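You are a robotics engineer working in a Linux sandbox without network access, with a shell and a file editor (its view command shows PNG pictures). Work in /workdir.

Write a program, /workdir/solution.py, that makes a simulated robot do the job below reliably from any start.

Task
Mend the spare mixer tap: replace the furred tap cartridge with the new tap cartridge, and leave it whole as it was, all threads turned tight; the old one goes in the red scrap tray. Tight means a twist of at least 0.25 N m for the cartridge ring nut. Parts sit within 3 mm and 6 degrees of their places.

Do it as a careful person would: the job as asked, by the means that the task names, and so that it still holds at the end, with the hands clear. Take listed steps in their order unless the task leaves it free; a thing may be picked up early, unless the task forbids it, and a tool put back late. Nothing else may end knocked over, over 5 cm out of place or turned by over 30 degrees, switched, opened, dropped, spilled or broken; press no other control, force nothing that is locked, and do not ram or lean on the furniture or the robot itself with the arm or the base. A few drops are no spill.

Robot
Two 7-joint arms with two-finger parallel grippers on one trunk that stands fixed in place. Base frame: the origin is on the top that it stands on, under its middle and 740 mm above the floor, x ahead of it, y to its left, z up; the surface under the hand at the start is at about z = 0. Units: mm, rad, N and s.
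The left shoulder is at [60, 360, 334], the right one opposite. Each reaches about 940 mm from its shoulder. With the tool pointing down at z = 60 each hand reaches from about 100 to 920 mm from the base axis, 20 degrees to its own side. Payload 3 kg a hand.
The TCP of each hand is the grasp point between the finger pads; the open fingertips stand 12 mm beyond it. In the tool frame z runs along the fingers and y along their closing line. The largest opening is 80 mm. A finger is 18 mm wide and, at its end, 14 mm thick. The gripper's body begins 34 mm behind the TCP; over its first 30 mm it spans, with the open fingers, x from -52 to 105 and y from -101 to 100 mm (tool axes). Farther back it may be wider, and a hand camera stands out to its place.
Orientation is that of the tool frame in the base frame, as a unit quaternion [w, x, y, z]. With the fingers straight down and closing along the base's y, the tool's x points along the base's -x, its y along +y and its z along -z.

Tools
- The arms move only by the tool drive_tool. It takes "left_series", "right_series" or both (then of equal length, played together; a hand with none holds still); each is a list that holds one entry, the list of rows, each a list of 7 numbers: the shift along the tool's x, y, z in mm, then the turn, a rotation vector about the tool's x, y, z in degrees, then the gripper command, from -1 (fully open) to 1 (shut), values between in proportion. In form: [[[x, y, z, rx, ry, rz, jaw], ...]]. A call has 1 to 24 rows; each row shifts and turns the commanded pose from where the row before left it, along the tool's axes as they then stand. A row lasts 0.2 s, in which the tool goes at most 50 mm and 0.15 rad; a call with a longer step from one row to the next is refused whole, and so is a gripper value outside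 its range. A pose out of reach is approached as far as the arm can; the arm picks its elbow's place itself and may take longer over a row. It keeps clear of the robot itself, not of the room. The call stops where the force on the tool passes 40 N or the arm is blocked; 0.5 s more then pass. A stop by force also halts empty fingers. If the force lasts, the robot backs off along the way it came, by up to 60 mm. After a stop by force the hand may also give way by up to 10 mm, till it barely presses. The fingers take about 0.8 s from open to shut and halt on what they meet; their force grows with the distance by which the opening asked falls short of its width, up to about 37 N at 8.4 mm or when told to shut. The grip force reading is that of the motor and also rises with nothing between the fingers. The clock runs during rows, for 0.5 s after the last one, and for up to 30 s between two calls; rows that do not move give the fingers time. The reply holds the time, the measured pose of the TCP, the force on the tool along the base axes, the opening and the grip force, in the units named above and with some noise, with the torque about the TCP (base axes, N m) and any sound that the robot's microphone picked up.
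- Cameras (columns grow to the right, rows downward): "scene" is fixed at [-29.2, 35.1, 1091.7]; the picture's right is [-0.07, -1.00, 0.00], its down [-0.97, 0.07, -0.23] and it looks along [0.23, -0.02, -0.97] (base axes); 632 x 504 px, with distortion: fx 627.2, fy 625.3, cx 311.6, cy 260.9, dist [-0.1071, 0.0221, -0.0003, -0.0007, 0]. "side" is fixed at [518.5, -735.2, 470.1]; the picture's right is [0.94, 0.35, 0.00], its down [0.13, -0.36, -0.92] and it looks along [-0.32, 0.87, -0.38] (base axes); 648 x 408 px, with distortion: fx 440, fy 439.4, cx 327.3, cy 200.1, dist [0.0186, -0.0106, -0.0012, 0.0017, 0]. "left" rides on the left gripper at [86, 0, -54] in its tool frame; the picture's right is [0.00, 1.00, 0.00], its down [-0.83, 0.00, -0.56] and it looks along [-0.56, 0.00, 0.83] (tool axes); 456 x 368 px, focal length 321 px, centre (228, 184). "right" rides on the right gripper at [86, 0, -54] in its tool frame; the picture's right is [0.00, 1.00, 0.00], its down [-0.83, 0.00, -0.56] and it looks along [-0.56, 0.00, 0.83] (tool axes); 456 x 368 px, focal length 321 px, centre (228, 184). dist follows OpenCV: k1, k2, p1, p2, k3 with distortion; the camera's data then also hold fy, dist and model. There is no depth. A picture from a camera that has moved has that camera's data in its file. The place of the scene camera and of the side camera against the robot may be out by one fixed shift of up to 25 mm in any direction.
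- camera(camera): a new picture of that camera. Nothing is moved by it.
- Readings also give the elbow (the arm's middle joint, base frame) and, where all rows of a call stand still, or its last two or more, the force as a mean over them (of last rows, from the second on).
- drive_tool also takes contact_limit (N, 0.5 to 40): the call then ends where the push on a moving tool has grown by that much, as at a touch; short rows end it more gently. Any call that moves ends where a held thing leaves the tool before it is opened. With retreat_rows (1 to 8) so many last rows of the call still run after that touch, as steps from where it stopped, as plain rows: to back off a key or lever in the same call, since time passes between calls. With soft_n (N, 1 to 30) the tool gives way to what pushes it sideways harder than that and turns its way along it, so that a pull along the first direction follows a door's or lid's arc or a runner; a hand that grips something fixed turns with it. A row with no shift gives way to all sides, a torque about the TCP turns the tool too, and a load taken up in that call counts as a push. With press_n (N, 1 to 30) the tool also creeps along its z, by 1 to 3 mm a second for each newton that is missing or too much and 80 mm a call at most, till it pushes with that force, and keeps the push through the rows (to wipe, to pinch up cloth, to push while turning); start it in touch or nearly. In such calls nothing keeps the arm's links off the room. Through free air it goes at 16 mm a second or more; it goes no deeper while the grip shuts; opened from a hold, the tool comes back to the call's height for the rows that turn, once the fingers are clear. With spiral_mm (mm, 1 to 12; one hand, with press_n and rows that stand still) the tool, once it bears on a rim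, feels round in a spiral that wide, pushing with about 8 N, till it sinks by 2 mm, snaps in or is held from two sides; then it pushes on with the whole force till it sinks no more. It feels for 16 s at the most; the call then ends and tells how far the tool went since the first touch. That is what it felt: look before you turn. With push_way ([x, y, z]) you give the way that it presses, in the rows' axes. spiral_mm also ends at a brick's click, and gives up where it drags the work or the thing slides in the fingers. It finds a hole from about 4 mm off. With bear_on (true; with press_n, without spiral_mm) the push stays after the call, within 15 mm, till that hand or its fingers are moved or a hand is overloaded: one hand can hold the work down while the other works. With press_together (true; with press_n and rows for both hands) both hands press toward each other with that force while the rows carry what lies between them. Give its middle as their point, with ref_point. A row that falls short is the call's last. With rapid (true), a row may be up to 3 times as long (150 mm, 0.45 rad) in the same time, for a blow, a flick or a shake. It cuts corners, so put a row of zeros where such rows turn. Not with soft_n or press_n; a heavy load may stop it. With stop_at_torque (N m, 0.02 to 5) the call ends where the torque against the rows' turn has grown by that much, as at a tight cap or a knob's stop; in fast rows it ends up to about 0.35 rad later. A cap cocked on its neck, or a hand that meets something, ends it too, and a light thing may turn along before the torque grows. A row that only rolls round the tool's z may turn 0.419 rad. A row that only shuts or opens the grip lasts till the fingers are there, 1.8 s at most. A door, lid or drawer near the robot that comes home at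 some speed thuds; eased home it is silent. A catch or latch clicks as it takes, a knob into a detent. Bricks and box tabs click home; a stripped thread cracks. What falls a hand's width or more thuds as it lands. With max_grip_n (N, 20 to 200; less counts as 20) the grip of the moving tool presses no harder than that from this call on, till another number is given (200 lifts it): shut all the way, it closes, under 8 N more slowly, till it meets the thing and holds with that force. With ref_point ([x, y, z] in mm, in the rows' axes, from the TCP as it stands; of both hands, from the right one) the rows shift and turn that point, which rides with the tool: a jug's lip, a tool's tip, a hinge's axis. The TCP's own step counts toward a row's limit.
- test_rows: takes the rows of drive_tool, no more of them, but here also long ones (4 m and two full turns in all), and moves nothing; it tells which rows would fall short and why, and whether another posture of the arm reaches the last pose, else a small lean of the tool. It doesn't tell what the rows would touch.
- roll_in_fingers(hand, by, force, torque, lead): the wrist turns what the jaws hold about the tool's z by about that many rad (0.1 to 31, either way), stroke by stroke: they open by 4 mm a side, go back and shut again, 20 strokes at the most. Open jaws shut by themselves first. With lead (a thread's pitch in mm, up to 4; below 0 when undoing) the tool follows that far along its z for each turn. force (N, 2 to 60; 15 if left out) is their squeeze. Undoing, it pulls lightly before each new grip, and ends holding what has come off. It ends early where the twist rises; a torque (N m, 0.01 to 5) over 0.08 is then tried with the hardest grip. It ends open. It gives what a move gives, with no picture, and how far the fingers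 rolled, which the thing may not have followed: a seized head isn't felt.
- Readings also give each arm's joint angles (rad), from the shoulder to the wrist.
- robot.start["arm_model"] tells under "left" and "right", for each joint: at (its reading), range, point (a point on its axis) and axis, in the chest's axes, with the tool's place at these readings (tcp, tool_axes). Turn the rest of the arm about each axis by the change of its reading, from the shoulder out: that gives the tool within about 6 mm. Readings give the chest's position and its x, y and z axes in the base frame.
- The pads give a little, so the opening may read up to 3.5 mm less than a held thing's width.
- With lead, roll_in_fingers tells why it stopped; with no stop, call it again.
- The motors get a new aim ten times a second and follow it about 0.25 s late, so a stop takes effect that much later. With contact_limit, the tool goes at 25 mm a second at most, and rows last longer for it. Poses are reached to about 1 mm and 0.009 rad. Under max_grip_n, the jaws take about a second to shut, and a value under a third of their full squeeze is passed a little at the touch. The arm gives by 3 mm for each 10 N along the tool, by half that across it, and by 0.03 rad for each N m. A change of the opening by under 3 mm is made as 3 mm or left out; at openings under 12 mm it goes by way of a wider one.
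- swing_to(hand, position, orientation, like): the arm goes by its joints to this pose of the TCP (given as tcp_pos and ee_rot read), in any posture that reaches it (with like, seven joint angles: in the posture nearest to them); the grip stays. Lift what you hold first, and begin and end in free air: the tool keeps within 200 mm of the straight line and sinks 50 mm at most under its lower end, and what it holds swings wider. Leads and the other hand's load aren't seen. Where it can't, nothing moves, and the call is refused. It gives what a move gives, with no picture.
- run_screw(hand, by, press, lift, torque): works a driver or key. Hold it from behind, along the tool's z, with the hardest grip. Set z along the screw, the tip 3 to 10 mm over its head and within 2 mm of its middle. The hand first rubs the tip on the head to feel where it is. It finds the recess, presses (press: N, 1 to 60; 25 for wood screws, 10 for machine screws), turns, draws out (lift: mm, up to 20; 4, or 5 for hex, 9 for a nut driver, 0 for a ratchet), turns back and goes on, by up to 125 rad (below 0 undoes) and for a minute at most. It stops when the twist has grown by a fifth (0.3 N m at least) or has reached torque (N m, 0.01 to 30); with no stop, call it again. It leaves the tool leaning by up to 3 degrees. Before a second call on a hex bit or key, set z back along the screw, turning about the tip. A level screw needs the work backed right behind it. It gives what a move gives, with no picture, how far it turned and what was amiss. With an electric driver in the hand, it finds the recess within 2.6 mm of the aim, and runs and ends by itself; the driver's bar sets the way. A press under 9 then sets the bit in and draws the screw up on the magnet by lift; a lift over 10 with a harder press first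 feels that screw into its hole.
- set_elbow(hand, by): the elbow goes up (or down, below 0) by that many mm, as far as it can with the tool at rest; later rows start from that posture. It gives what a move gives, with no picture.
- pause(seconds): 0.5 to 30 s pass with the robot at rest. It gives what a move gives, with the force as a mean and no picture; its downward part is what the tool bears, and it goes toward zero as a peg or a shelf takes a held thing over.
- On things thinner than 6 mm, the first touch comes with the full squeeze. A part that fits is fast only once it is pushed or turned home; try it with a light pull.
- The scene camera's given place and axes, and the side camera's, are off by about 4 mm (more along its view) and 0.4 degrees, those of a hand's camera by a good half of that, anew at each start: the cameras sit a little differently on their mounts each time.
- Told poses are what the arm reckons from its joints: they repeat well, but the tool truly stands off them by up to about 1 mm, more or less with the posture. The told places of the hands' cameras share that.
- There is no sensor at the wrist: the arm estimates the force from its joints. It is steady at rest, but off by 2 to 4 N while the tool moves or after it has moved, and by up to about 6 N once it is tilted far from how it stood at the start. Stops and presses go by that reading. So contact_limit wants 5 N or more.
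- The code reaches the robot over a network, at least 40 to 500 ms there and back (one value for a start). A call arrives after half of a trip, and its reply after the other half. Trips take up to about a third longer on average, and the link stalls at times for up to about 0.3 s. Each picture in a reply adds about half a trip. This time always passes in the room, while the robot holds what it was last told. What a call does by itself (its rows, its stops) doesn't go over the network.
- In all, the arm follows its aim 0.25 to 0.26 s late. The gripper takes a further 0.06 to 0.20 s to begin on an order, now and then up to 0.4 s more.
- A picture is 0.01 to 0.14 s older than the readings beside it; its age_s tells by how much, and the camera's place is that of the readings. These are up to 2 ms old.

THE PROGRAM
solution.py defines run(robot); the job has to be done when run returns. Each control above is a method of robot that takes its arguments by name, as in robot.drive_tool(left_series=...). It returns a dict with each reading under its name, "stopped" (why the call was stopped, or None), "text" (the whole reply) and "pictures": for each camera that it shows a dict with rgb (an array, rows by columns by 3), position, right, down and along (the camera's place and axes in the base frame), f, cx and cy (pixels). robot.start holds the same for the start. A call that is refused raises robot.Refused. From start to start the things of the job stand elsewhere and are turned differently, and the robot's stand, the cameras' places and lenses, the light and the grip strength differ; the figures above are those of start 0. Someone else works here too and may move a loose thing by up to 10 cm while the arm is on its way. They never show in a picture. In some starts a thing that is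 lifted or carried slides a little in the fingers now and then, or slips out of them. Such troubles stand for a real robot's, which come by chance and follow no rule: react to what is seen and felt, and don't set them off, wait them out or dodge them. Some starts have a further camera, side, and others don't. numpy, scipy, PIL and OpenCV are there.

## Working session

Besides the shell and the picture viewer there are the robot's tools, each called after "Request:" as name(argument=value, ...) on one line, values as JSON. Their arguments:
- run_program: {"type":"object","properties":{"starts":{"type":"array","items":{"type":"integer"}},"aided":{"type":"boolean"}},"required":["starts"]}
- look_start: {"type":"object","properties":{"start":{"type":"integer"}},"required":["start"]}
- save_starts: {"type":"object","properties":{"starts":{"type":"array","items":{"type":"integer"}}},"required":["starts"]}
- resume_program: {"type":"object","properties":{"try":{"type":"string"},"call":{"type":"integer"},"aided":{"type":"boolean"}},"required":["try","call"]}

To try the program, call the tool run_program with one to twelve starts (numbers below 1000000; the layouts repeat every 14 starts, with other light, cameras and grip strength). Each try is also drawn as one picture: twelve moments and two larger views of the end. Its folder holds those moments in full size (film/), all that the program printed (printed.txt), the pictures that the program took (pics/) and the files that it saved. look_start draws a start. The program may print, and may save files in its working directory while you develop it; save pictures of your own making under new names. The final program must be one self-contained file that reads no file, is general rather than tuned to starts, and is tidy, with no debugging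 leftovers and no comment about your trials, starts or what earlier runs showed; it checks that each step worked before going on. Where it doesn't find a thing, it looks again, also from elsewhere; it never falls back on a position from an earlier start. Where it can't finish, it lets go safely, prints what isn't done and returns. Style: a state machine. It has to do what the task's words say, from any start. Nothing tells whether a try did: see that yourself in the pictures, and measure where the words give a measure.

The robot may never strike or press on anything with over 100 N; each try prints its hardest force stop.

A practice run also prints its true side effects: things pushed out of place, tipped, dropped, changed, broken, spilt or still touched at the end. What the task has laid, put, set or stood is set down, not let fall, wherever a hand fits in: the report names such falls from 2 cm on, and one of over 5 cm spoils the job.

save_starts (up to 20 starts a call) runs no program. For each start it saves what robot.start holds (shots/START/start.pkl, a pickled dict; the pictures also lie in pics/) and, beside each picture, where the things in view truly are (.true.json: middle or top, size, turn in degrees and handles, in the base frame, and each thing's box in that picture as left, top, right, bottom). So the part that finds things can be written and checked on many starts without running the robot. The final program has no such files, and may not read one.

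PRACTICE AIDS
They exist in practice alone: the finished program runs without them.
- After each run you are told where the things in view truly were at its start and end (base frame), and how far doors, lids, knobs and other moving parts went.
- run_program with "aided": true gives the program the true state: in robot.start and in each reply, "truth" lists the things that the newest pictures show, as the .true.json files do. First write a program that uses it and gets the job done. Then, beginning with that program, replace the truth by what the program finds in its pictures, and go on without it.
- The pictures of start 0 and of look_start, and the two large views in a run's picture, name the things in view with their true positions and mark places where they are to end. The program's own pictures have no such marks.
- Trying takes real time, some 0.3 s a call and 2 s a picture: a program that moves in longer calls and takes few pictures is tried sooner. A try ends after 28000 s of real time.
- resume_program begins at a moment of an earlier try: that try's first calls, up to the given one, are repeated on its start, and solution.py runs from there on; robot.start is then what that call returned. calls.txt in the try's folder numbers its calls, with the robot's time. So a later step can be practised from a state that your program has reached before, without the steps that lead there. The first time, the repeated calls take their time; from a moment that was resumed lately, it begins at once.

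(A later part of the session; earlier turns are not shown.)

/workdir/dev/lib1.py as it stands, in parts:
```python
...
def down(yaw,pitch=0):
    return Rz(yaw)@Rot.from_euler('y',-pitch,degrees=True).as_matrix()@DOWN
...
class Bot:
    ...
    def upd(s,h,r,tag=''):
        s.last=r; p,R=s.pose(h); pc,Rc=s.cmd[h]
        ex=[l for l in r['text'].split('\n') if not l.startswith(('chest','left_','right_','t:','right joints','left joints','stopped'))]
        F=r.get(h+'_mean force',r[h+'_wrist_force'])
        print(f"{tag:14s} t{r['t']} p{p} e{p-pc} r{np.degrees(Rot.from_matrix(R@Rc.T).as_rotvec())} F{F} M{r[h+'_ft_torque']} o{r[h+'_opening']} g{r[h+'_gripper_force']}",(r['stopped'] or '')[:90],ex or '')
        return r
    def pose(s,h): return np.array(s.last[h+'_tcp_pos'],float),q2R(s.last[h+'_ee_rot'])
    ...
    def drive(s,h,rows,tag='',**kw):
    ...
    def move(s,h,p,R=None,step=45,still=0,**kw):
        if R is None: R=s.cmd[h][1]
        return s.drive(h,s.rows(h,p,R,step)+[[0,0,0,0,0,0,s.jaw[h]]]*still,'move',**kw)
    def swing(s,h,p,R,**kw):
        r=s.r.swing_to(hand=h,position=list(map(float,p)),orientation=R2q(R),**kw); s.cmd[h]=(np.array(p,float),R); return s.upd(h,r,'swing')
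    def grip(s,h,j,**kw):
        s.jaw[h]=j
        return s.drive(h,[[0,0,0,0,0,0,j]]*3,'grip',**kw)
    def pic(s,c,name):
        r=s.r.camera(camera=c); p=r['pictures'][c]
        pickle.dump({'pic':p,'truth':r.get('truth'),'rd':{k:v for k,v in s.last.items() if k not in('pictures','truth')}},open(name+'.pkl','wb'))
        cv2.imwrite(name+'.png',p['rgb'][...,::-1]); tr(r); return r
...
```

```bash
cd /workdir; grep -n -B1 -A4 '262.9' runs/010_start0/calls.txt | tr '\n' ';'; cat dev/lib1.py > solution.py; cat >> solution.py <<'E'
def run(robot):
    b=Bot(robot); h='right'
    b.grip(h,-.7)
    b.swing(h,[260,240,91],down(135))
    b.grip(h,1.)
    b.pic(h,'f6')
    for i in range(24):
        r=b.drive(h,[[0,0,0,0,0,1.5,1]]*2+[[0,0,0,0,0,0,1]]*8,'more')
        print(r['right_joint angles'][6]); b.pic(h,'f6')
        if 'crack' in r['text']: break
E
```

```text
105-105 261.1 s drive_tool;106:106 262.9 s drive_tool;107-107 263.2 s camera;108-108 264.9 s drive_tool;109-109 266.7 s drive_tool;110-110 268.4 s drive_tool;
```

Request:
resume_program(try="010_start0", call=104, aided=true)

```text
start 0: the program ran to its end; ended at 340 s after 52 calls; force stops 0; side effects: mixer nut is still touched; mixer worn is still touched; picture: runs/011_start0/film.png
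truly, at the start (base frame, mm): new tap cartridge middle [171.0, -5.0, 34.0], turned -99.0 degrees; cartridge ring nut middle [260.0, 240.0, 96.0], turned 180.0 degrees; mixer lever middle [260.0, 274.0, 129.0], turned 180.0 degrees; scrap dish top [255.0, -260.0, 4.0], turned -90.0 degrees; leaflet middle [572.0, 45.0, 133.0], turned -94.0 degrees; hobby tool box lid middle [684.0, 590.0, 167.0], turned to -0.0 degrees (shut 0.0, open 105.0)
truly, at the end (base frame, mm): new tap cartridge middle [171.0, -5.0, 34.0], turned -99.0 degrees; cartridge ring nut middle [260.0, 240.0, 96.0], turned 54.0 degrees; mixer lever middle [361.0, 94.0, 16.0], turned 180.0 degrees; furred tap cartridge middle [259.0, 240.0, 94.0], turned 176.0 degrees; scrap dish top [255.0, -260.0, 4.0], turned -90.0 degrees; leaflet middle [572.0, 45.0, 133.0], turned -94.0 degrees; hobby tool box lid middle [684.0, 590.0, 167.0], turned to -0.0 degrees (shut 0.0, open 105.0)
truly, parts that move: hobby tool box lid turns from 0 (shut) to 105 (open) degrees: -0 at the start, -0 to -0 on the way, -0 at the end
 240.0, 94.0] 177.0 0
more           t317.4 p[259.6 240.5  94. ] e[-0.4  0.5  3. ] r[ 0.24 -0.09  0.41] F[-1.91, 1.42, 7.24] M[-0.19, -0.56, -0.12] o49.4 g37.4  
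0.009
     T new tap c [171.0, -5.0, 34.0] -99.0 0 | cartridge [260.0, 240.0, 96.0] 63.0 0 | mixer lev [361.0, 94.0, 16.0] 180.0 0 | furred ta [259.0, 240.0, 94.0] 176.0 0
more           t320.6 p[259.6 240.7  94. ] e[-0.4  0.7  3. ] r[ 0.31 -0.19  0.4 ] F[-1.75, -1.97, 7.81] M[-0.13, -0.26, -0.34] o49.3 g37.3  
0.056
     T new tap c [171.0, -5.0, 34.0] -99.0 0 | cartridge [260.0, 240.0, 96.0] 63.0 0 | mixer lev [361.0, 94.0, 16.0] 180.0 0 | furred ta [259.0, 240.0, 94.0] 176.0 0
more           t323.8 p[259.6 240.6  94. ] e[-0.4  0.6  3. ] r[ 0.07 -0.09  0.39] F[-0.39, 0.7, 6.83] M[0.03, -0.15, -0.1] o49.1 g36.7  
0.101
     T new tap c [171.0, -5.0, 34.0] -99.0 0 | cartridge [260.0, 240.0, 96.0] 62.0 0 | mixer lev [361.0, 94.0, 16.0] 180.0 0 | furred ta [259.0, 240.0, 94.0] 176.0 0
more           t326.9 p[259.7 240.7  94. ] e[-0.3  0.7  3. ] r[ 0.14 -0.18  0.46] F[-1.78, 1.22, 6.1] M[-0.08, -0.2, -0.21] o48.7 g35.2  
0.148
     T new tap c [171.0, -5.0, 34.0] -99.0 0 | cartridge [260.0, 240.0, 96.0] 63.0 0 | mixer lev [361.0, 94.0, 16.0] 180.0 0 | furred ta [259.0, 240.0, 94.0] 176.0 0
more           t330.0 p[259.7 240.7  94. ] e[-0.3  0.7  3. ] r[ 0.16 -0.03  1.17] F[0.44, 0.27, 5.99] M[0.19, 0.41, 0.45] o48.7 g35.1  
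0.183
     T new tap c [171.0, -5.0, 34.0] -99.0 0 | cartridge [260.0, 240.0, 96.0] 62.0 0 | mixer lev [361.0, 94.0, 16.0] 180.0 0 | furred ta [259.0, 240.0, 94.0] 176.0 0
more           t333.2 p[259.7 240.7  94. ] e[-0.3  0.7  3. ] r[ 0.29 -0.22  1.21] F[1.2, 0.17, 6.56] M[-0.24, 0.36, 0.36] o48.7 g35.2  
0.232
     T new tap c [171.0, -5.0, 34.0] -99.0 0 | cartridge [260.0, 240.0, 96.0] 59.0 0 | mixer lev [361.0, 94.0, 16.0] 180.0 0 | furred ta [259.0, 240.0, 94.0] 176.0 0
more           t336.4 p[259.8 240.7  94. ] e[-0.2  0.7  3. ] r[ 0.28 -0.23  1.32] F[1.04, 0.72, 5.62] M[0.13, 0.33, 0.58] o48.7 g35.1  
0.278
     T new tap c [171.0, -5.0, 34.0] -99.0 0 | cartridge [260.0, 240.0, 96.0] 57.0 0 | mixer lev [361.0, 94.0, 16.0] 180.0 0 | furred ta [259.0, 240.0, 94.0] 176.0 0
more           t339.6 p[259.8 240.6  94. ] e[-0.2  0.6  3. ] r[ 0.28 -0.23  1.42] F[-0.2, 0.92, 6.26] M[-0.04, -0.09, 0.45] o48.7 g35.0  
0.323
     T new tap c [171.0, -5.0, 34.0] -99.0 0 | cartridge [260.0, 240.0, 96.0] 54.0 0 | mixer lev [361.0, 94.0, 16.0] 180.0 0 | furred ta [259.0, 240.0, 94.0] 176.0 0
```

```bash
cd /workdir; cat runs/011_start0/printed.txt | sed -E 's/new tap c[^|]*\|//; s/\| mixer lev[^|]*//; s/ +/ /g; s/ e\[[^]]*\]//' | tr '\n' ' ' | sed 's/more/\nmore/g' | cut -c1-260
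```

```text
grip t260.6 p[260.2 240.6 94.4] r[0. 0. 0.] F[1.57, 0.67, 2.67] M[-0.02, 0.06, 0.09] o68.0 g0.1  swing t261.6 p[260.2 240.6 94.3] r[ 0.06 -0.15 -0.03] F[1.8, 1.8, 6.1] M[-0.07, 0.07, 0.07] o68.0 g0.1  grip t263.4 p[259.7 240.2 94.3] r[0. 0. 0.44] F[-0.09, -1.5
more t266.6 p[259.7 240.2 94.3] r[0. 0. 0.35] F[-0.63, -1.78, 7.85] M[-0.4, 0.65, 0.37] o49.1 g36.1  -0.744  T cartridge [260.0, 240.0, 96.0] 102.0 0 | furred ta [260.0, 239.0, 95.0] 178.0 0 
more t269.7 p[259.7 240.2 94.3] r[0.05 0.1 0.43] F[-1.81, -1.89, 8.38] M[0.38, -0.39, -0.02] o49.1 g36.0  -0.696  T cartridge [260.0, 240.0, 96.0] 98.0 0 | furred ta [260.0, 239.0, 95.0] 178.0 0 
more t273.1 p[259.7 240.2 94.3] r[0.1 0.2 0.51] F[-0.3, -1.8, 8.07] M[0.26, -0.22, -0.04] o49.0 g36.4  -0.653  T cartridge [260.0, 240.0, 96.0] 95.0 0 | furred ta [259.0, 239.0, 95.0] 178.0 0 
more t276.2 p[259.7 240.2 94.3] r[0.11 0.2 0.54] F[-1.46, -1.66, 7.51] M[-0.19, 0.68, 0.27] o49.0 g36.2  -0.607  T cartridge [260.0, 240.0, 96.0] 92.0 0 | furred ta [259.0, 239.0, 95.0] 178.0 0 
more t279.4 p[259.7 240.3 94.2] r[0.17 0.3 0.67] F[-1.97, -2.95, 7.9] M[0.19, -0.17, -0.11] o49.0 g36.1  -0.564  T cartridge [260.0, 240.0, 96.0] 89.0 0 | furred ta [259.0, 240.0, 95.0] 178.0 0 
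more t282.6 p[259.7 240.3 94.2] r[0.28 0.23 0.74] F[-2.35, -3.08, 8.34] M[0.03, 0.45, 0.41] o49.0 g35.8  -0.515  T cartridge [260.0, 240.0, 96.0] 86.0 0 | furred ta [259.0, 240.0, 95.0] 178.0 0 
more t285.7 p[259.4 240.3 94.1] r[0.16 0.03 0.34] F[-1.12, -2.91, 9.18] M[-0.06, 0.43, 0.35] o49.0 g35.9  -0.461  T cartridge [260.0, 240.0, 96.0] 82.0 0 | furred ta [259.0, 240.0, 95.0] 178.0 0 
more t288.9 p[259.4 240.3 94.1] r[0.22 0.12 0.76] F[-1.23, -2.55, 8.33] M[0.08, -0.35, -0.08] o48.9 g36.1  -0.421  T cartridge [260.0, 240.0, 96.0] 80.0 0 | furred ta [259.0, 240.0, 95.0] 178.0 0 
more t292.1 p[259.4 240.4 94.1] r[0.07 0.09 0.71] F[-1.29, -2.41, 8.48] M[-0.09, 0.55, 0.37] o48.9 g35.7  -0.372  T cartridge [260.0, 240.0, 96.0] 77.0 0 | furred ta [259.0, 240.0, 95.0] 177.0 0 
more t295.2 p[259.4 240.5 94.1] r[0.07 0.09 1.01] F[-0.74, -2.46, 8.6] M[-0.13, -0.42, 0.08] o48.9 g36.5  -0.33  T cartridge [260.0, 240.0, 96.0] 74.0 0 | furred ta [259.0, 240.0, 95.0] 177.0 0 
more t298.4 p[259.4 240.5 94.1] r[0.16 0.02 0.91] F[-1.12, -2.58, 7.81] M[-0.2, -0.19, 0.24] o48.9 g36.5  -0.281  T cartridge [260.0, 240.0, 96.0] 71.0 0 | furred ta [259.0, 240.0, 94.0] 177.0 0 
more t301.5 p[259.4 240.5 94.1] r[ 0.25 -0.06 0.66] F[-1.18, -2.11, 8.75] M[-0.04, 0.58, 0.42] o49.0 g36.3  -0.23  T cartridge [260.0, 240.0, 96.0] 68.0 0 | furred ta [259.0, 240.0, 94.0] 177.0 0 
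more t304.8 p[259.5 240.6 94. ] r[ 0.09 -0.08 0.89] F[-0.79, -1.79, 7.68] M[0.04, 0.59, 0.5] o49.1 g36.5  -0.185  T cartridge [260.0, 240.0, 96.0] 66.0 0 | furred ta [259.0, 240.0, 94.0] 177.0 0 
more t307.9 p[259.5 240.4 94. ] r[ 0.25 -0.07 0.73] F[-1.09, 1.86, 7.13] M[-0.08, -0.34, 0.04] o49.1 g36.6  -0.136  T cartridge [260.0, 240.0, 96.0] 64.0 0 | furred ta [259.0, 240.0, 94.0] 177.0 0 
more t311.1 p[259.5 240.6 94. ] r[ 0.08 -0.24 0.65] F[-1.99, -0.99, 8.81] M[-0.05, 0.46, 0.32] o49.3 g36.9  -0.087  T cartridge [260.0, 240.0, 96.0] 63.0 0 | furred ta [259.0, 240.0, 94.0] 177.0 0 
more t314.2 p[259.5 240.4 94. ] r[ 0.07 -0.25 0.57] F[-1.01, 1.41, 6.65] M[0.01, 0.6, 0.31] o49.4 g36.7  -0.038  T cartridge [260.0, 240.0, 96.0] 63.0 0 | furred ta [259.0, 240.0, 94.0] 177.0 0 
more t317.4 p[259.6 240.5 94. ] r[ 0.24 -0.09 0.41] F[-1.91, 1.42, 7.24] M[-0.19, -0.56, -0.12] o49.4 g37.4  0.009  T cartridge [260.0, 240.0, 96.0] 63.0 0 | furred ta [259.0, 240.0, 94.0] 176.0 0 
more t320.6 p[259.6 240.7 94. ] r[ 0.31 -0.19 0.4 ] F[-1.75, -1.97, 7.81] M[-0.13, -0.26, -0.34] o49.3 g37.3  0.056  T cartridge [260.0, 240.0, 96.0] 63.0 0 | furred ta [259.0, 240.0, 94.0] 176.0 0 
more t323.8 p[259.6 240.6 94. ] r[ 0.07 -0.09 0.39] F[-0.39, 0.7, 6.83] M[0.03, -0.15, -0.1] o49.1 g36.7  0.101  T cartridge [260.0, 240.0, 96.0] 62.0 0 | furred ta [259.0, 240.0, 94.0] 176.0 0 
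more t326.9 p[259.7 240.7 94. ] r[ 0.14 -0.18 0.46] F[-1.78, 1.22, 6.1] M[-0.08, -0.2, -0.21] o48.7 g35.2  0.148  T cartridge [260.0, 240.0, 96.0] 63.0 0 | furred ta [259.0, 240.0, 94.0] 176.0 0 
more t330.0 p[259.7 240.7 94. ] r[ 0.16 -0.03 1.17] F[0.44, 0.27, 5.99] M[0.19, 0.41, 0.45] o48.7 g35.1  0.183  T cartridge [260.0, 240.0, 96.0] 62.0 0 | furred ta [259.0, 240.0, 94.0] 176.0 0 
more t333.2 p[259.7 240.7 94. ] r[ 0.29 -0.22 1.21] F[1.2, 0.17, 6.56] M[-0.24, 0.36, 0.36] o48.7 g35.2  0.232  T cartridge [260.0, 240.0, 96.0] 59.0 0 | furred ta [259.0, 240.0, 94.0] 176.0 0 
more t336.4 p[259.8 240.7 94. ] r[ 0.28 -0.23 1.32] F[1.04, 0.72, 5.62] M[0.13, 0.33, 0.58] o48.7 g35.1  0.278  T cartridge [260.0, 240.0, 96.0] 57.0 0 | furred ta [259.0, 240.0, 94.0] 176.0 0 
more t339.6 p[259.8 240.6 94. ] r[ 0.28 -0.23 1.42] F[-0.2, 0.92, 6.26] M[-0.04, -0.09, 0.45] o48.7 g35.0  0.323  T cartridge [260.0, 240.0, 96.0] 54.0 0 | furred ta [259.0, 240.0, 94.0] 176.0 0 
```

```bash
cd /workdir; cat dev/lib1.py > solution.py; cat >> solution.py <<'E'
def run(robot):
    b=Bot(robot); h='right'
    b.grip(h,-.7)
    b.move(h,[260,240,110])
    b.swing(h,[260,240,112],down(150))
    b.move(h,[260,240,97],step=4)
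    b.grip(h,1.)
    b.pic(h,'f6')
    for i in range(16):
        r=b.drive(h,[[0,0,0,0,0,2.5,1]]*4+[[0,0,0,0,0,0,1]]*3,'more')
        b.pic(h,'f6')
        if 'crack' in r['text']: break
E
```

```text
(no output)
```

Request:
resume_program(try="010_start0", call=104, aided=true)

```text
start 0: the program ran to its end; ended at 308 s after 38 calls; force stops 0; side effects: mixer nut is still touched; picture: runs/012_start0/film.png
truly, at the start (base frame, mm): new tap cartridge middle [171.0, -5.0, 34.0], turned -99.0 degrees; cartridge ring nut middle [260.0, 240.0, 96.0], turned 180.0 degrees; mixer lever middle [260.0, 274.0, 129.0], turned 180.0 degrees; scrap dish top [255.0, -260.0, 4.0], turned -90.0 degrees; leaflet middle [572.0, 45.0, 133.0], turned -94.0 degrees; hobby tool box lid middle [684.0, 590.0, 167.0], turned to -0.0 degrees (shut 0.0, open 105.0)
truly, at the end (base frame, mm): new tap cartridge middle [171.0, -5.0, 34.0], turned -99.0 degrees; cartridge ring nut middle [260.0, 240.0, 96.0], turned 105.0 degrees; mixer lever middle [361.0, 94.0, 16.0], turned 180.0 degrees; furred tap cartridge middle [260.0, 239.0, 95.0], turned 178.0 degrees; scrap dish top [255.0, -260.0, 4.0], turned -90.0 degrees; leaflet middle [572.0, 45.0, 133.0], turned -94.0 degrees; hobby tool box lid middle [684.0, 590.0, 167.0], turned to -0.0 degrees (shut 0.0, open 105.0)
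truly, parts that move: hobby tool box lid turns from 0 (shut) to 105 (open) degrees: -0 at the start, -0 to -0 on the way, -0 at the end
96.0] 105.0 0 | mixer lev [361.0, 94.0, 16.0] 180.0 0 | furred ta [260.0, 239.0, 95.0] 178.0 0
more           t289.4 p[259.8 240.   97.5] e[-0.2  0.   0.5] r[0.26 0.02 0.41] F[0.1, -0.04, 0.48] M[-0.1, -0.26, 0.31] o49.1 g36.3  
     T new tap c [171.0, -5.0, 34.0] -99.0 0 | cartridge [260.0, 240.0, 96.0] 105.0 0 | mixer lev [361.0, 94.0, 16.0] 180.0 0 | furred ta [260.0, 239.0, 95.0] 178.0 0
more           t292.0 p[259.3 239.3  97.4] e[-0.7 -0.7  0.4] r[0.   0.   0.57] F[-1.62, -2.8, 2.18] M[0.08, 0.14, 0.32] o48.9 g34.8  
     T new tap c [171.0, -5.0, 34.0] -99.0 0 | cartridge [260.0, 240.0, 96.0] 105.0 0 | mixer lev [361.0, 94.0, 16.0] 180.0 0 | furred ta [260.0, 239.0, 95.0] 178.0 0
more           t294.5 p[259.7 239.8  97.4] e[-0.3 -0.2  0.4] r[0.   0.   0.86] F[-1.56, 0.8, 0.4] M[0.07, -0.04, 0.34] o49.1 g36.7  
     T new tap c [171.0, -5.0, 34.0] -99.0 0 | cartridge [260.0, 240.0, 96.0] 105.0 0 | mixer lev [361.0, 94.0, 16.0] 180.0 0 | furred ta [260.0, 239.0, 95.0] 178.0 0
more           t297.1 p[260.1 240.4  97.4] e[0.1 0.4 0.4] r[0.19 0.17 0.02] F[0.35, 0.47, 0.89] M[-0.09, -0.08, -0.19] o48.9 g34.4  
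     T new tap c [171.0, -5.0, 34.0] -99.0 0 | cartridge [260.0, 240.0, 96.0] 105.0 0 | mixer lev [361.0, 94.0, 16.0] 180.0 0 | furred ta [260.0, 239.0, 95.0] 178.0 0
more           t299.6 p[260.3 240.4  97.4] e[0.3 0.4 0.4] r[ 0.02 -0.11  0.98] F[1.54, -1.49, 2.83] M[0.13, 0.17, 0.52] o49.1 g35.0  
     T new tap c [171.0, -5.0, 34.0] -99.0 0 | cartridge [260.0, 240.0, 96.0] 105.0 0 | mixer lev [361.0, 94.0, 16.0] 180.0 0 | furred ta [260.0, 239.0, 95.0] 178.0 0
more           t302.2 p[260.2 240.2  97.3] e[0.2 0.2 0.3] r[ 0.01 -0.11  0.33] F[1.4, 0.21, 0.92] M[-0.43, 0.12, -0.01] o49.1 g36.4  
     T new tap c [171.0, -5.0, 34.0] -99.0 0 | cartridge [260.0, 240.0, 96.0] 105.0 0 | mixer lev [361.0, 94.0, 16.0] 180.0 0 | furred ta [260.0, 239.0, 95.0] 178.0 0
more           t304.8 p[260.2 240.   97.3] e[0.2 0.  0.3] r[0.   0.   1.03] F[1.19, -0.47, 1.52] M[0.34, 0.18, 0.43] o48.7 g34.7  
     T new tap c [171.0, -5.0, 34.0] -99.0 0 | cartridge [260.0, 240.0, 96.0] 105.0 0 | mixer lev [361.0, 94.0, 16.0] 180.0 0 | furred ta [260.0, 239.0, 95.0] 178.0 0
more           t307.4 p[259.6 240.   97.3] e[-0.4  0.   0.3] r[0.   0.   0.71] F[-2.05, -1.24, 1.13] M[0.54, -0.06, 0.16] o49.1 g36.4  
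     T new tap c [171.0, -5.0, 34.0] -99.0 0 | cartridge [260.0, 240.0, 96.0] 105.0 0 | mixer lev [361.0, 94.0, 16.0] 180.0 0 | furred ta [260.0, 239.0, 95.0] 178.0 0
```

```bash
cd /workdir; cat runs/012_start0/printed.txt | sed -E 's/new tap c[^|]*\|//; s/\| mixer lev.*//; s/ +/ /g; s/ e\[[^]]*\]//' | tr '\n' ' ' | sed 's/more/\nmore/g' | tail -n +2| cut -c1-200
```

```text
more t268.8 p[259.3 240.1 97.5] r[0. 0. 0.23] F[-1.62, 0.23, 2.37] M[0.74, -0.33, 0.11] o48.9 g35.3   T cartridge [260.0, 240.0, 96.0] 105.0 0  
more t271.4 p[259.7 239.6 97.4] r[0. 0. 0.71] F[0.49, -0.1, 1.38] M[-0.41, 0.27, 0.36] o49.1 g36.9   T cartridge [260.0, 240.0, 96.0] 105.0 0  
more t273.9 p[259.9 239.6 97.5] r[ 0. 0. -0.] F[1.8, -0.54, 1.34] M[-0.04, 0.5, -0.12] o48.9 g34.4   T cartridge [260.0, 240.0, 96.0] 105.0 0  
more t276.5 p[260. 238.8 97.6] r[-0.38 -0.15 1.1 ] F[-0.59, -5.48, 3.05] M[-0.02, -0.11, 0.35] o49.1 g35.9   T cartridge [260.0, 240.0, 96.0] 105.0 0  
more t279.1 p[259.8 239.5 97.5] r[-0.07 -0.09 0.39] F[-1.77, -1.74, 1.58] M[0.08, 0.1, 0.24] o49.1 g36.2   T cartridge [260.0, 240.0, 96.0] 105.0 0  
more t281.6 p[259.7 239.8 97.5] r[-0.08 0.08 1.13] F[-3.24, -1.96, 1.69] M[0.2, -0.29, 0.61] o48.7 g34.2   T cartridge [260.0, 240.0, 96.0] 105.0 0  
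more t284.2 p[259.8 240. 97.5] r[-0.15 0.18 0.59] F[-2.05, 1.41, 1.03] M[0.09, 0.14, 0.29] o49.1 g36.5   T cartridge [260.0, 240.0, 96.0] 105.0 0  
more t286.8 p[259.7 239.9 97.5] r[ 0.16 -0.03 1.04] F[-2.0, 0.45, -0.49] M[-0.02, 0.17, 0.44] o48.9 g35.0   T cartridge [260.0, 240.0, 96.0] 105.0 0  
more t289.4 p[259.8 240. 97.5] r[0.26 0.02 0.41] F[0.1, -0.04, 0.48] M[-0.1, -0.26, 0.31] o49.1 g36.3   T cartridge [260.0, 240.0, 96.0] 105.0 0  
more t292.0 p[259.3 239.3 97.4] r[0. 0. 0.57] F[-1.62, -2.8, 2.18] M[0.08, 0.14, 0.32] o48.9 g34.8   T cartridge [260.0, 240.0, 96.0] 105.0 0  
more t294.5 p[259.7 239.8 97.4] r[0. 0. 0.86] F[-1.56, 0.8, 0.4] M[0.07, -0.04, 0.34] o49.1 g36.7   T cartridge [260.0, 240.0, 96.0] 105.0 0  
more t297.1 p[260.1 240.4 97.4] r[0.19 0.17 0.02] F[0.35, 0.47, 0.89] M[-0.09, -0.08, -0.19] o48.9 g34.4   T cartridge [260.0, 240.0, 96.0] 105.0 0  
more t299.6 p[260.3 240.4 97.4] r[ 0.02 -0.11 0.98] F[1.54, -1.49, 2.83] M[0.13, 0.17, 0.52] o49.1 g35.0   T cartridge [260.0, 240.0, 96.0] 105.0 0  
more t302.2 p[260.2 240.2 97.3] r[ 0.01 -0.11 0.33] F[1.4, 0.21, 0.92] M[-0.43, 0.12, -0.01] o49.1 g36.4   T cartridge [260.0, 240.0, 96.0] 105.0 0  
more t304.8 p[260.2 240. 97.3] r[0. 0. 1.03] F[1.19, -0.47, 1.52] M[0.34, 0.18, 0.43] o48.7 g34.7   T cartridge [260.0, 240.0, 96.0] 105.0 0  
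more t307.4 p[259.6 240. 97.3] r[0. 0. 0.71] F[-2.05, -1.24, 1.13] M[0.54, -0.06, 0.16] o49.1 g36.4   T cartridge [260.0, 240.0, 96.0] 105.0 0  
```

```bash
cd /workdir; cat dev/lib1.py > solution.py; cat >> solution.py <<'E'
def run(robot):
    b=Bot(robot); h='right'
    def prep(z=96.5):
        b.grip(h,-.7)
        b.move(h,[260,240,110])
        b.swing(h,[260,240,112],down(150))
        b.move(h,[260,240,z],step=4)
    for tq in (0.5,0.8,1.1,1.5):
        prep(); b.grip(h,1.)
        r=b.drive(h,[[0,0,0,0,0,4,1]]*20,f'tq{tq}',stop_at_torque=tq)
        print(r['text'].split('\n')[-1],np.degrees(np.arctan2(*(-b.pose(h)[1][1::-1,0]))))
        b.pic(h,'f6')
    prep()
    r=robot.roll_in_fingers(hand=h,by=1.5,force=40,torque=0.5,lead=1.5); b.cmd[h]=b.pose(h); b.upd(h,r,'roll'); b.pic(h,'f6')
    b.cmd[h]=b.pose(h); b.jaw[h]=-.7
    prep(); b.grip(h,1.)
    for i in range(4):
        r=b.drive(h,[[0,0,0,0,0,-1.5,1]]*4+[[0,0,0,0,0,0,1]]*3,'undo'); b.pic(h,'f6')
E
```

```text
(no output)
```

Request:
resume_program(try="010_start0", call=104, aided=true)

```text
start 0: the program ran to its end; ended at 351 s after 47 calls; force stops 0; side effects: mixer nut is still touched; picture: runs/013_start0/film.png
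truly, at the start (base frame, mm): new tap cartridge middle [171.0, -5.0, 34.0], turned -99.0 degrees; cartridge ring nut middle [260.0, 240.0, 96.0], turned 180.0 degrees; mixer lever middle [260.0, 274.0, 129.0], turned 180.0 degrees; scrap dish top [255.0, -260.0, 4.0], turned -90.0 degrees; leaflet middle [572.0, 45.0, 133.0], turned -94.0 degrees; hobby tool box lid middle [684.0, 590.0, 167.0], turned to -0.0 degrees (shut 0.0, open 105.0)
truly, at the end (base frame, mm): new tap cartridge middle [171.0, -5.0, 34.0], turned -99.0 degrees; cartridge ring nut middle [260.0, 240.0, 96.0], turned 106.0 degrees; mixer lever middle [361.0, 94.0, 16.0], turned 180.0 degrees; furred tap cartridge middle [260.0, 239.0, 95.0], turned 178.0 degrees; scrap dish top [255.0, -260.0, 4.0], turned -90.0 degrees; leaflet middle [572.0, 45.0, 133.0], turned -94.0 degrees; hobby tool box lid middle [684.0, 590.0, 167.0], turned to -0.0 degrees (shut 0.0, open 105.0)
truly, parts that move: hobby tool box lid turns from 0 (shut) to 105 (open) degrees: -0 at the start, -0 to -0 on the way, -0 at the end
7 p[260.7 240.3 112.4] e[0.7 0.3 0.4] r[ 0.22 -0.06  0.2 ] F[1.5, -0.3, -0.9] M[-0.06, 0.23, 0.03] o67.9 g0.0  
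move           t320.3 p[260.4 239.6  96.7] e[ 0.4 -0.4  0.2] r[ 0.11 -0.03  0.09] F[2.1, 0.4, 0.4] M[0.09, 0.26, 0.01] o67.9 g0.1  
roll           t333.2 p[260.1 239.7  96.1] e[-0.3  0.1 -0.6] r[ -0.11   0.04 -11.31] F[1.07, -0.31, 1.14] M[-0.04, 0.15, 0.0] o74.9 g0.0 the twist at the wrist rose to the torque asked for ['fingers rolled: 0.017', 'strokes: 2']
     T new tap c [171.0, -5.0, 34.0] -99.0 0 | cartridge [260.0, 240.0, 96.0] 105.0 0 | mixer lev [361.0, 94.0, 16.0] 180.0 0 | furred ta [260.0, 239.0, 95.0] 178.0 0
grip           t335.2 p[260.1 239.7  96.1] e[0. 0. 0.] r[0. 0. 0.] F[1.07, -0.28, 1.13] M[-0.04, 0.16, 0.0] o67.9 g0.0  
move           t336.2 p[260.3 240.5 110.1] e[0.3 0.5 0.1] r[0. 0. 0.] F[0.6, -0.3, 0.6] M[-0.05, 0.21, -0.18] o67.9 g0.0  
swing          t337.6 p[260.3 240.  112. ] e[0.3 0.  0. ] r[-0.03 -0.11 -0.13] F[0.4, 0.3, 0.0] M[-0.25, 0.19, -0.17] o67.9 g0.0  
move           t339.1 p[259.7 239.8  96.8] e[-0.3 -0.2  0.3] r[-0.03 -0.11 -0.13] F[1.4, 0.3, 0.9] M[0.17, 0.24, -0.08] o67.9 g0.0  
grip           t340.9 p[259.9 240.   96.8] e[-0.1  0.   0.3] r[-0.03 -0.11 -0.13] F[1.33, 0.44, 1.51] M[-0.21, 0.42, 0.02] o49.4 g36.7  
undo           t343.1 p[260.1 239.9  96.9] e[ 0.1 -0.1  0.4] r[-0.02 -0.11 -0.24] F[1.49, -0.98, 1.47] M[0.38, -0.14, -0.19] o49.1 g36.0  
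     T new tap c [171.0, -5.0, 34.0] -99.0 0 | cartridge [260.0, 240.0, 96.0] 105.0 0 | mixer lev [361.0, 94.0, 16.0] 180.0 0 | furred ta [260.0, 239.0, 95.0] 178.0 0
undo           t345.6 p[260.8 239.6  96.9] e[ 0.8 -0.4  0.4] r[-0.02 -0.11 -0.64] F[1.32, -0.42, 1.29] M[-0.26, 0.3, -0.09] o48.9 g35.4  
     T new tap c [171.0, -5.0, 34.0] -99.0 0 | cartridge [260.0, 240.0, 96.0] 105.0 0 | mixer lev [361.0, 94.0, 16.0] 180.0 0 | furred ta [260.0, 239.0, 95.0] 178.0 0
undo           t348.2 p[260.  240.1  96.8] e[0.  0.1 0.3] r[-0.01 -0.11 -0.97] F[0.92, -0.28, 0.97] M[-0.25, 0.28, -0.39] o49.1 g36.0  
     T new tap c [171.0, -5.0, 34.0] -99.0 0 | cartridge [260.0, 240.0, 96.0] 106.0 0 | mixer lev [361.0, 94.0, 16.0] 180.0 0 | furred ta [260.0, 239.0, 95.0] 178.0 0
undo           t350.8 p[260.3 240.1  96.8] e[0.3 0.1 0.3] r[-0.01 -0.11 -0.54] F[1.21, 0.74, 1.48] M[0.07, 0.07, -0.31] o49.4 g36.9  
     T new tap c [171.0, -5.0, 34.0] -99.0 0 | cartridge [260.0, 240.0, 96.0] 106.0 0 | mixer lev [361.0, 94.0, 16.0] 180.0 0 | furred ta [260.0, 239.0, 95.0] 178.0 0
```

```bash
cd /workdir; cat runs/013_start0/printed.txt | grep -v '^move\|^swing\|^grip'| sed -E 's/new tap c[^|]*\|//; s/\| mixer lev.*//; s/ +/ /g; s/ e\[[^]]*\]//' | cut -c1-420
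```

```text
tq0.5 t268.1 p[260.1 239.3 96.4] r[0. 0. 0.] F[-0.6, 0.2, 0.6] M[0.31, -0.05, -0.36] o49.3 g36.0 stopped in row 6 (right hand): the torque grew by the amount asked; the commanded pose is 
stopped in row 6 (right hand): the torque grew by the amount asked; the commanded pose is now the measured one 133.07603053610376
 T cartridge [260.0, 240.0, 96.0] 105.0 0 
tq0.8 t282.3 p[259.4 240. 96.3] r[ 0.07 -0.09 1.04] F[-1.3, 2.6, 0.1] M[-0.08, 0.09, 0.69] o48.9 g34.4 
chest axes: [[1.0, 0.0, 0.0], [0.0, 1.0, 0.0], [0.0, 0.0, 1.0]] 71.03544990264332
 T cartridge [260.0, 240.0, 96.0] 105.0 0 
tq1.1 t299.5 p[259.6 239.9 96.2] r[-0.16 0.03 0.88] F[-2.3, 0.3, 0.3] M[0.05, 0.29, 0.55] o48.9 g35.1 
chest axes: [[1.0, 0.0, 0.0], [0.0, 1.0, 0.0], [0.0, 0.0, 1.0]] 70.87556540422355
 T cartridge [260.0, 240.0, 96.0] 105.0 0 
tq1.5 t313.1 p[259.5 239.7 96.3] r[0. 0. 0.78] F[-2.3, 1.2, 0.2] M[-0.07, 0.0, 0.43] o48.9 g34.7 
chest axes: [[1.0, 0.0, 0.0], [0.0, 1.0, 0.0], [0.0, 0.0, 1.0]] 70.78221502588374
 T cartridge [260.0, 240.0, 96.0] 105.0 0 
roll t333.2 p[260.1 239.7 96.1] r[ -0.11 0.04 -11.31] F[1.07, -0.31, 1.14] M[-0.04, 0.15, 0.0] o74.9 g0.0 the twist at the wrist rose to the torque asked for ['fingers rolled: 0.017', 'strokes: 2']
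 T cartridge [260.0, 240.0, 96.0] 105.0 0 
undo t343.1 p[260.1 239.9 96.9] r[-0.02 -0.11 -0.24] F[1.49, -0.98, 1.47] M[0.38, -0.14, -0.19] o49.1 g36.0 
 T cartridge [260.0, 240.0, 96.0] 105.0 0 
undo t345.6 p[260.8 239.6 96.9] r[-0.02 -0.11 -0.64] F[1.32, -0.42, 1.29] M[-0.26, 0.3, -0.09] o48.9 g35.4 
 T cartridge [260.0, 240.0, 96.0] 105.0 0 
undo t348.2 p[260. 240.1 96.8] r[-0.01 -0.11 -0.97] F[0.92, -0.28, 0.97] M[-0.25, 0.28, -0.39] o49.1 g36.0 
 T cartridge [260.0, 240.0, 96.0] 106.0 0 
undo t350.8 p[260.3 240.1 96.8] r[-0.01 -0.11 -0.54] F[1.21, 0.74, 1.48] M[0.07, 0.07, -0.31] o49.4 g36.9 
 T cartridge [260.0, 240.0, 96.0] 106.0 0 
```

```bash
cd /workdir; cat dev/lib1.py > solution.py; cat >> solution.py <<'E'
def run(robot):
    b=Bot(robot); h='right'
    b.move(h,[260,240,110])
    b.swing(h,[260,240,112],down(90))
    b.move(h,[260,240,96.5],step=4); b.grip(h,1.)
    for i in range(8):
        r=b.drive(h,[[0,0,0,0,0,-.5,1]]+[[0,0,0,0,0,0,1]]*2,'undo')
        if i%2: b.pic(h,'f6')
    for i in range(5):
        r=b.drive(h,[[0,0,0,0,0,-3,1]]*(1 if i<3 else 10),'undo'); b.pic(h,'f6')
    for i in range(16):
        r=b.drive(h,[[0,0,0,0,0,2,1]]*(5 if i<5 else 3),'do'); b.pic(h,'f6')
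E
```

```text
(no output)
```

Request:
resume_program(try="003_start0", call=31, aided=true)

```text
start 0: the program ran to its end; ended at 101 s after 58 calls; force stops 0; side effects: mixer nut is still touched; picture: runs/014_start0/film.png
truly, at the start (base frame, mm): new tap cartridge middle [171.0, -5.0, 34.0], turned -99.0 degrees; cartridge ring nut middle [260.0, 240.0, 96.0], turned 180.0 degrees; mixer lever middle [260.0, 274.0, 129.0], turned 180.0 degrees; scrap dish top [255.0, -260.0, 4.0], turned -90.0 degrees; leaflet middle [572.0, 45.0, 133.0], turned -94.0 degrees; hobby tool box lid middle [684.0, 590.0, 167.0], turned to -0.0 degrees (shut 0.0, open 105.0)
truly, at the end (base frame, mm): new tap cartridge middle [171.0, -5.0, 34.0], turned -99.0 degrees; cartridge ring nut middle [260.0, 240.0, 96.0], turned 167.0 degrees; mixer lever middle [361.0, 94.0, 16.0], turned 180.0 degrees; furred tap cartridge middle [260.0, 240.0, 95.0], turned 180.0 degrees; scrap dish top [255.0, -260.0, 4.0], turned -90.0 degrees; leaflet middle [572.0, 45.0, 133.0], turned -94.0 degrees; hobby tool box lid middle [684.0, 590.0, 167.0], turned to -0.0 degrees (shut 0.0, open 105.0)
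truly, parts that move: hobby tool box lid turns from 0 (shut) to 105 (open) degrees: -0 at the start, -0 to -0 on the way, -0 at the end
 -175.0 0 | mixer lev [361.0, 94.0, 16.0] 180.0 0 | furred ta [260.0, 240.0, 95.0] 180.0 0
do             t88.6 p[259.5 240.1  96.9] e[-0.5  0.1  0.4] r[-0.   -0.16  0.35] F[-1.5, -0.2, 2.4] M[-0.12, 0.26, 0.1] o49.4 g36.9  
     T new tap c [171.0, -5.0, 34.0] -99.0 0 | cartridge [260.0, 240.0, 96.0] 179.0 0 | mixer lev [361.0, 94.0, 16.0] 180.0 0 | furred ta [260.0, 240.0, 95.0] 180.0 0
do             t90.3 p[259.5 240.1  96.9] e[-0.5  0.1  0.4] r[-0.17 -0.15  0.84] F[-1.6, 0.6, 1.6] M[-0.08, 0.37, 0.38] o49.4 g37.1  
     T new tap c [171.0, -5.0, 34.0] -99.0 0 | cartridge [260.0, 240.0, 96.0] 174.0 0 | mixer lev [361.0, 94.0, 16.0] 180.0 0 | furred ta [260.0, 240.0, 95.0] 180.0 0
do             t92.1 p[259.6 240.2  96.8] e[-0.4  0.2  0.3] r[-0.16  0.02  0.66] F[-2.2, 0.9, 0.1] M[-0.13, 0.12, 0.36] o49.1 g35.9  
     T new tap c [171.0, -5.0, 34.0] -99.0 0 | cartridge [260.0, 240.0, 96.0] 173.0 0 | mixer lev [361.0, 94.0, 16.0] 180.0 0 | furred ta [260.0, 240.0, 95.0] 180.0 0
do             t93.8 p[259.7 240.5  96.7] e[-0.3  0.5  0.2] r[-0.29  0.21  0.77] F[-2.2, 2.0, 1.6] M[-0.23, 0.05, 0.55] o48.7 g34.5  
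     T new tap c [171.0, -5.0, 34.0] -99.0 0 | cartridge [260.0, 240.0, 96.0] 172.0 0 | mixer lev [361.0, 94.0, 16.0] 180.0 0 | furred ta [260.0, 240.0, 95.0] 180.0 0
do             t95.6 p[259.7 240.5  96.7] e[-0.3  0.5  0.2] r[-0.12  0.19  1.49] F[-2.0, -0.6, 0.3] M[0.03, 0.05, 0.69] o48.7 g34.7  
     T new tap c [171.0, -5.0, 34.0] -99.0 0 | cartridge [260.0, 240.0, 96.0] 168.0 0 | mixer lev [361.0, 94.0, 16.0] 180.0 0 | furred ta [260.0, 240.0, 95.0] 180.0 0
do             t97.3 p[259.7 240.3  96.6] e[-0.3  0.3  0.1] r[-0.11  0.2   1.26] F[-2.7, 1.6, 0.5] M[0.03, 0.17, 0.53] o49.1 g36.1  
     T new tap c [171.0, -5.0, 34.0] -99.0 0 | cartridge [260.0, 240.0, 96.0] 167.0 0 | mixer lev [361.0, 94.0, 16.0] 180.0 0 | furred ta [260.0, 240.0, 95.0] 180.0 0
do             t99.1 p[259.9 240.4  96.6] e[-0.1  0.4  0.1] r[-0.2   0.15  0.75] F[-0.3, 1.1, 0.5] M[-0.17, -0.22, 0.35] o49.4 g37.1  
     T new tap c [171.0, -5.0, 34.0] -99.0 0 | cartridge [260.0, 240.0, 96.0] 167.0 0 | mixer lev [361.0, 94.0, 16.0] 180.0 0 | furred ta [260.0, 240.0, 95.0] 180.0 0
do             t100.8 p[259.8 240.2  96.6] e[-0.2  0.2  0.1] r[-0.05  0.11  0.54] F[-1.0, 0.8, 0.8] M[-0.15, 0.02, 0.17] o49.1 g36.0  
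     T new tap c [171.0, -5.0, 34.0] -99.0 0 | cartridge [260.0, 240.0, 96.0] 167.0 0 | mixer lev [361.0, 94.0, 16.0] 180.0 0 | furred ta [260.0, 240.0, 95.0] 180.0 0
```

```bash
cd /workdir; cat runs/014_start0/printed.txt | grep -v '^move\|^swing'| sed -E 's/new tap c[^|]*\|//; s/\| mixer lev.*//; s/ +/ /g; s/ e\[[^]]*\]//;s/ p\[[^]]*\]//' | tr '\n' ' ' | sed -E 's/(undo|do) t/\n\1 t/g' | cut -c1-200
```

```text
grip t48.2 r[0. 0. 0.08] F[-0.5, -0.48, 1.82] M[0.02, 0.08, 0.09] o49.4 g36.6  
undo t49.5 r[ 0. 0. -0.01] F[-1.52, -0.34, 1.79] M[0.04, 0.07, 0.03] o49.4 g36.9  
undo t50.9 r[ 0. 0. -0.19] F[-1.71, -0.2, 1.61] M[0.05, 0.04, -0.02] o49.4 g37.5   T cartridge [260.0, 240.0, 96.0] -179.0 0  
undo t52.7 r[ 0. 0. -0.37] F[-1.87, -0.16, 1.76] M[0.06, 0.04, -0.05] o49.4 g36.6  
undo t54.0 r[ 0. 0. -0.38] F[-1.9, -0.16, 1.84] M[0.05, 0.04, -0.05] o49.4 g37.2   T cartridge [260.0, 240.0, 96.0] -178.0 0  
undo t55.8 r[ 0. 0. -0.23] F[-2.04, -0.04, 1.68] M[0.0, 0.04, 0.0] o49.4 g37.4  
undo t57.1 r[ 0. 0. -0.25] F[-1.85, 0.13, 1.62] M[0.02, 0.02, -0.03] o49.4 g37.1   T cartridge [260.0, 240.0, 96.0] -177.0 0  
undo t58.9 r[ 0. 0. -0.26] F[-1.91, -0.05, 1.85] M[0.02, 0.01, -0.03] o49.4 g37.1  
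undo t60.3 r[ 0. 0. -0.19] F[-1.89, 0.01, 1.87] M[0.03, 0.02, -0.04] o49.4 g37.2   T cartridge [260.0, 240.0, 96.0] -176.0 0  
undo t61.6 r[ 0. 0. -0.19] F[-2.1, -0.9, 2.5] M[0.1, 0.05, -0.02] o49.4 g37.0   T cartridge [260.0, 240.0, 96.0] -173.0 0  
undo t63.0 r[ 0. 0. -0.18] F[-2.6, -1.0, 2.4] M[-0.04, -0.04, 0.03] o49.4 g36.9   T cartridge [260.0, 240.0, 97.0] -170.0 0  
undo t64.3 r[ 0. 0. -0.09] F[-2.8, -1.9, 2.8] M[0.07, -0.07, -0.06] o49.4 g36.7   T cartridge [260.0, 240.0, 97.0] -167.0 0  
undo t67.5 r[ 0.11 -0.05 -0.18] F[-3.4, -0.9, 2.1] M[-0.21, 0.12, 0.07] o49.4 g37.2   T cartridge [260.0, 240.0, 97.0] -137.0 0  
undo t70.6 r[ 0.11 -0.02 -0.02] F[-3.7, -0.7, 1.5] M[0.47, -0.26, -0.03] o49.4 g37.5   T cartridge [260.0, 240.0, 97.0] -107.0 0  
do t72.9 r[ 0.14 0.08 -0.07] F[-3.1, 1.6, 2.0] M[0.15, -0.05, -0.08] o49.4 g36.7   T cartridge [260.0, 240.0, 97.0] -117.0 0  
do t75.0 r[0.15 0.07 0.28] F[-2.7, 3.9, 0.8] M[-0.11, 0.04, 0.02] o49.4 g36.9   T cartridge [260.0, 240.0, 97.0] -127.0 0  
do t77.2 r[0.24 0.27 0.23] F[-2.8, 0.7, 2.1] M[0.01, 0.11, 0.15] o49.4 g36.4   T cartridge [260.0, 240.0, 97.0] -137.0 0  
do t79.4 r[0.21 0.15 0.18] F[-2.7, -0.3, 0.7] M[-0.02, 0.16, -0.12] o49.4 g36.9   T cartridge [260.0, 240.0, 97.0] -147.0 0  
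do t81.5 r[ 0.1 -0.06 0.26] F[-2.4, 0.1, 1.7] M[-0.03, -0.14, 0.1] o49.4 g36.6   T cartridge [260.0, 240.0, 97.0] -157.0 0  
do t83.3 r[ 0.09 -0.07 0.15] F[-3.0, 0.4, 0.7] M[0.06, -0.15, 0.08] o49.4 g36.9   T cartridge [260.0, 240.0, 97.0] -163.0 0  
do t85.0 r[ 0.09 -0.07 0.28] F[-2.0, 0.8, 0.6] M[0.02, 0.03, -0.12] o49.4 g36.8   T cartridge [260.0, 240.0, 97.0] -169.0 0  
do t86.8 r[ 0.01 -0.16 0.43] F[-2.8, 1.0, 1.8] M[-0.06, 0.13, 0.1] o49.4 g37.4   T cartridge [260.0, 240.0, 96.0] -175.0 0  
do t88.6 r[-0. -0.16 0.35] F[-1.5, -0.2, 2.4] M[-0.12, 0.26, 0.1] o49.4 g36.9   T cartridge [260.0, 240.0, 96.0] 179.0 0  
do t90.3 r[-0.17 -0.15 0.84] F[-1.6, 0.6, 1.6] M[-0.08, 0.37, 0.38] o49.4 g37.1   T cartridge [260.0, 240.0, 96.0] 174.0 0  
do t92.1 r[-0.16 0.02 0.66] F[-2.2, 0.9, 0.1] M[-0.13, 0.12, 0.36] o49.1 g35.9   T cartridge [260.0, 240.0, 96.0] 173.0 0  
do t93.8 r[-0.29 0.21 0.77] F[-2.2, 2.0, 1.6] M[-0.23, 0.05, 0.55] o48.7 g34.5   T cartridge [260.0, 240.0, 96.0] 172.0 0  
do t95.6 r[-0.12 0.19 1.49] F[-2.0, -0.6, 0.3] M[0.03, 0.05, 0.69] o48.7 g34.7   T cartridge [260.0, 240.0, 96.0] 168.0 0  
do t97.3 r[-0.11 0.2 1.26] F[-2.7, 1.6, 0.5] M[0.03, 0.17, 0.53] o49.1 g36.1   T cartridge [260.0, 240.0, 96.0] 167.0 0  
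do t99.1 r[-0.2 0.15 0.75] F[-0.3, 1.1, 0.5] M[-0.17, -0.22, 0.35] o49.4 g37.1   T cartridge [260.0, 240.0, 96.0] 167.0 0  
do t100.8 r[-0.05 0.11 0.54] F[-1.0, 0.8, 0.8] M[-0.15, 0.02, 0.17] o49.1 g36.0   T cartridge [260.0, 240.0, 96.0] 167.0 0  
```

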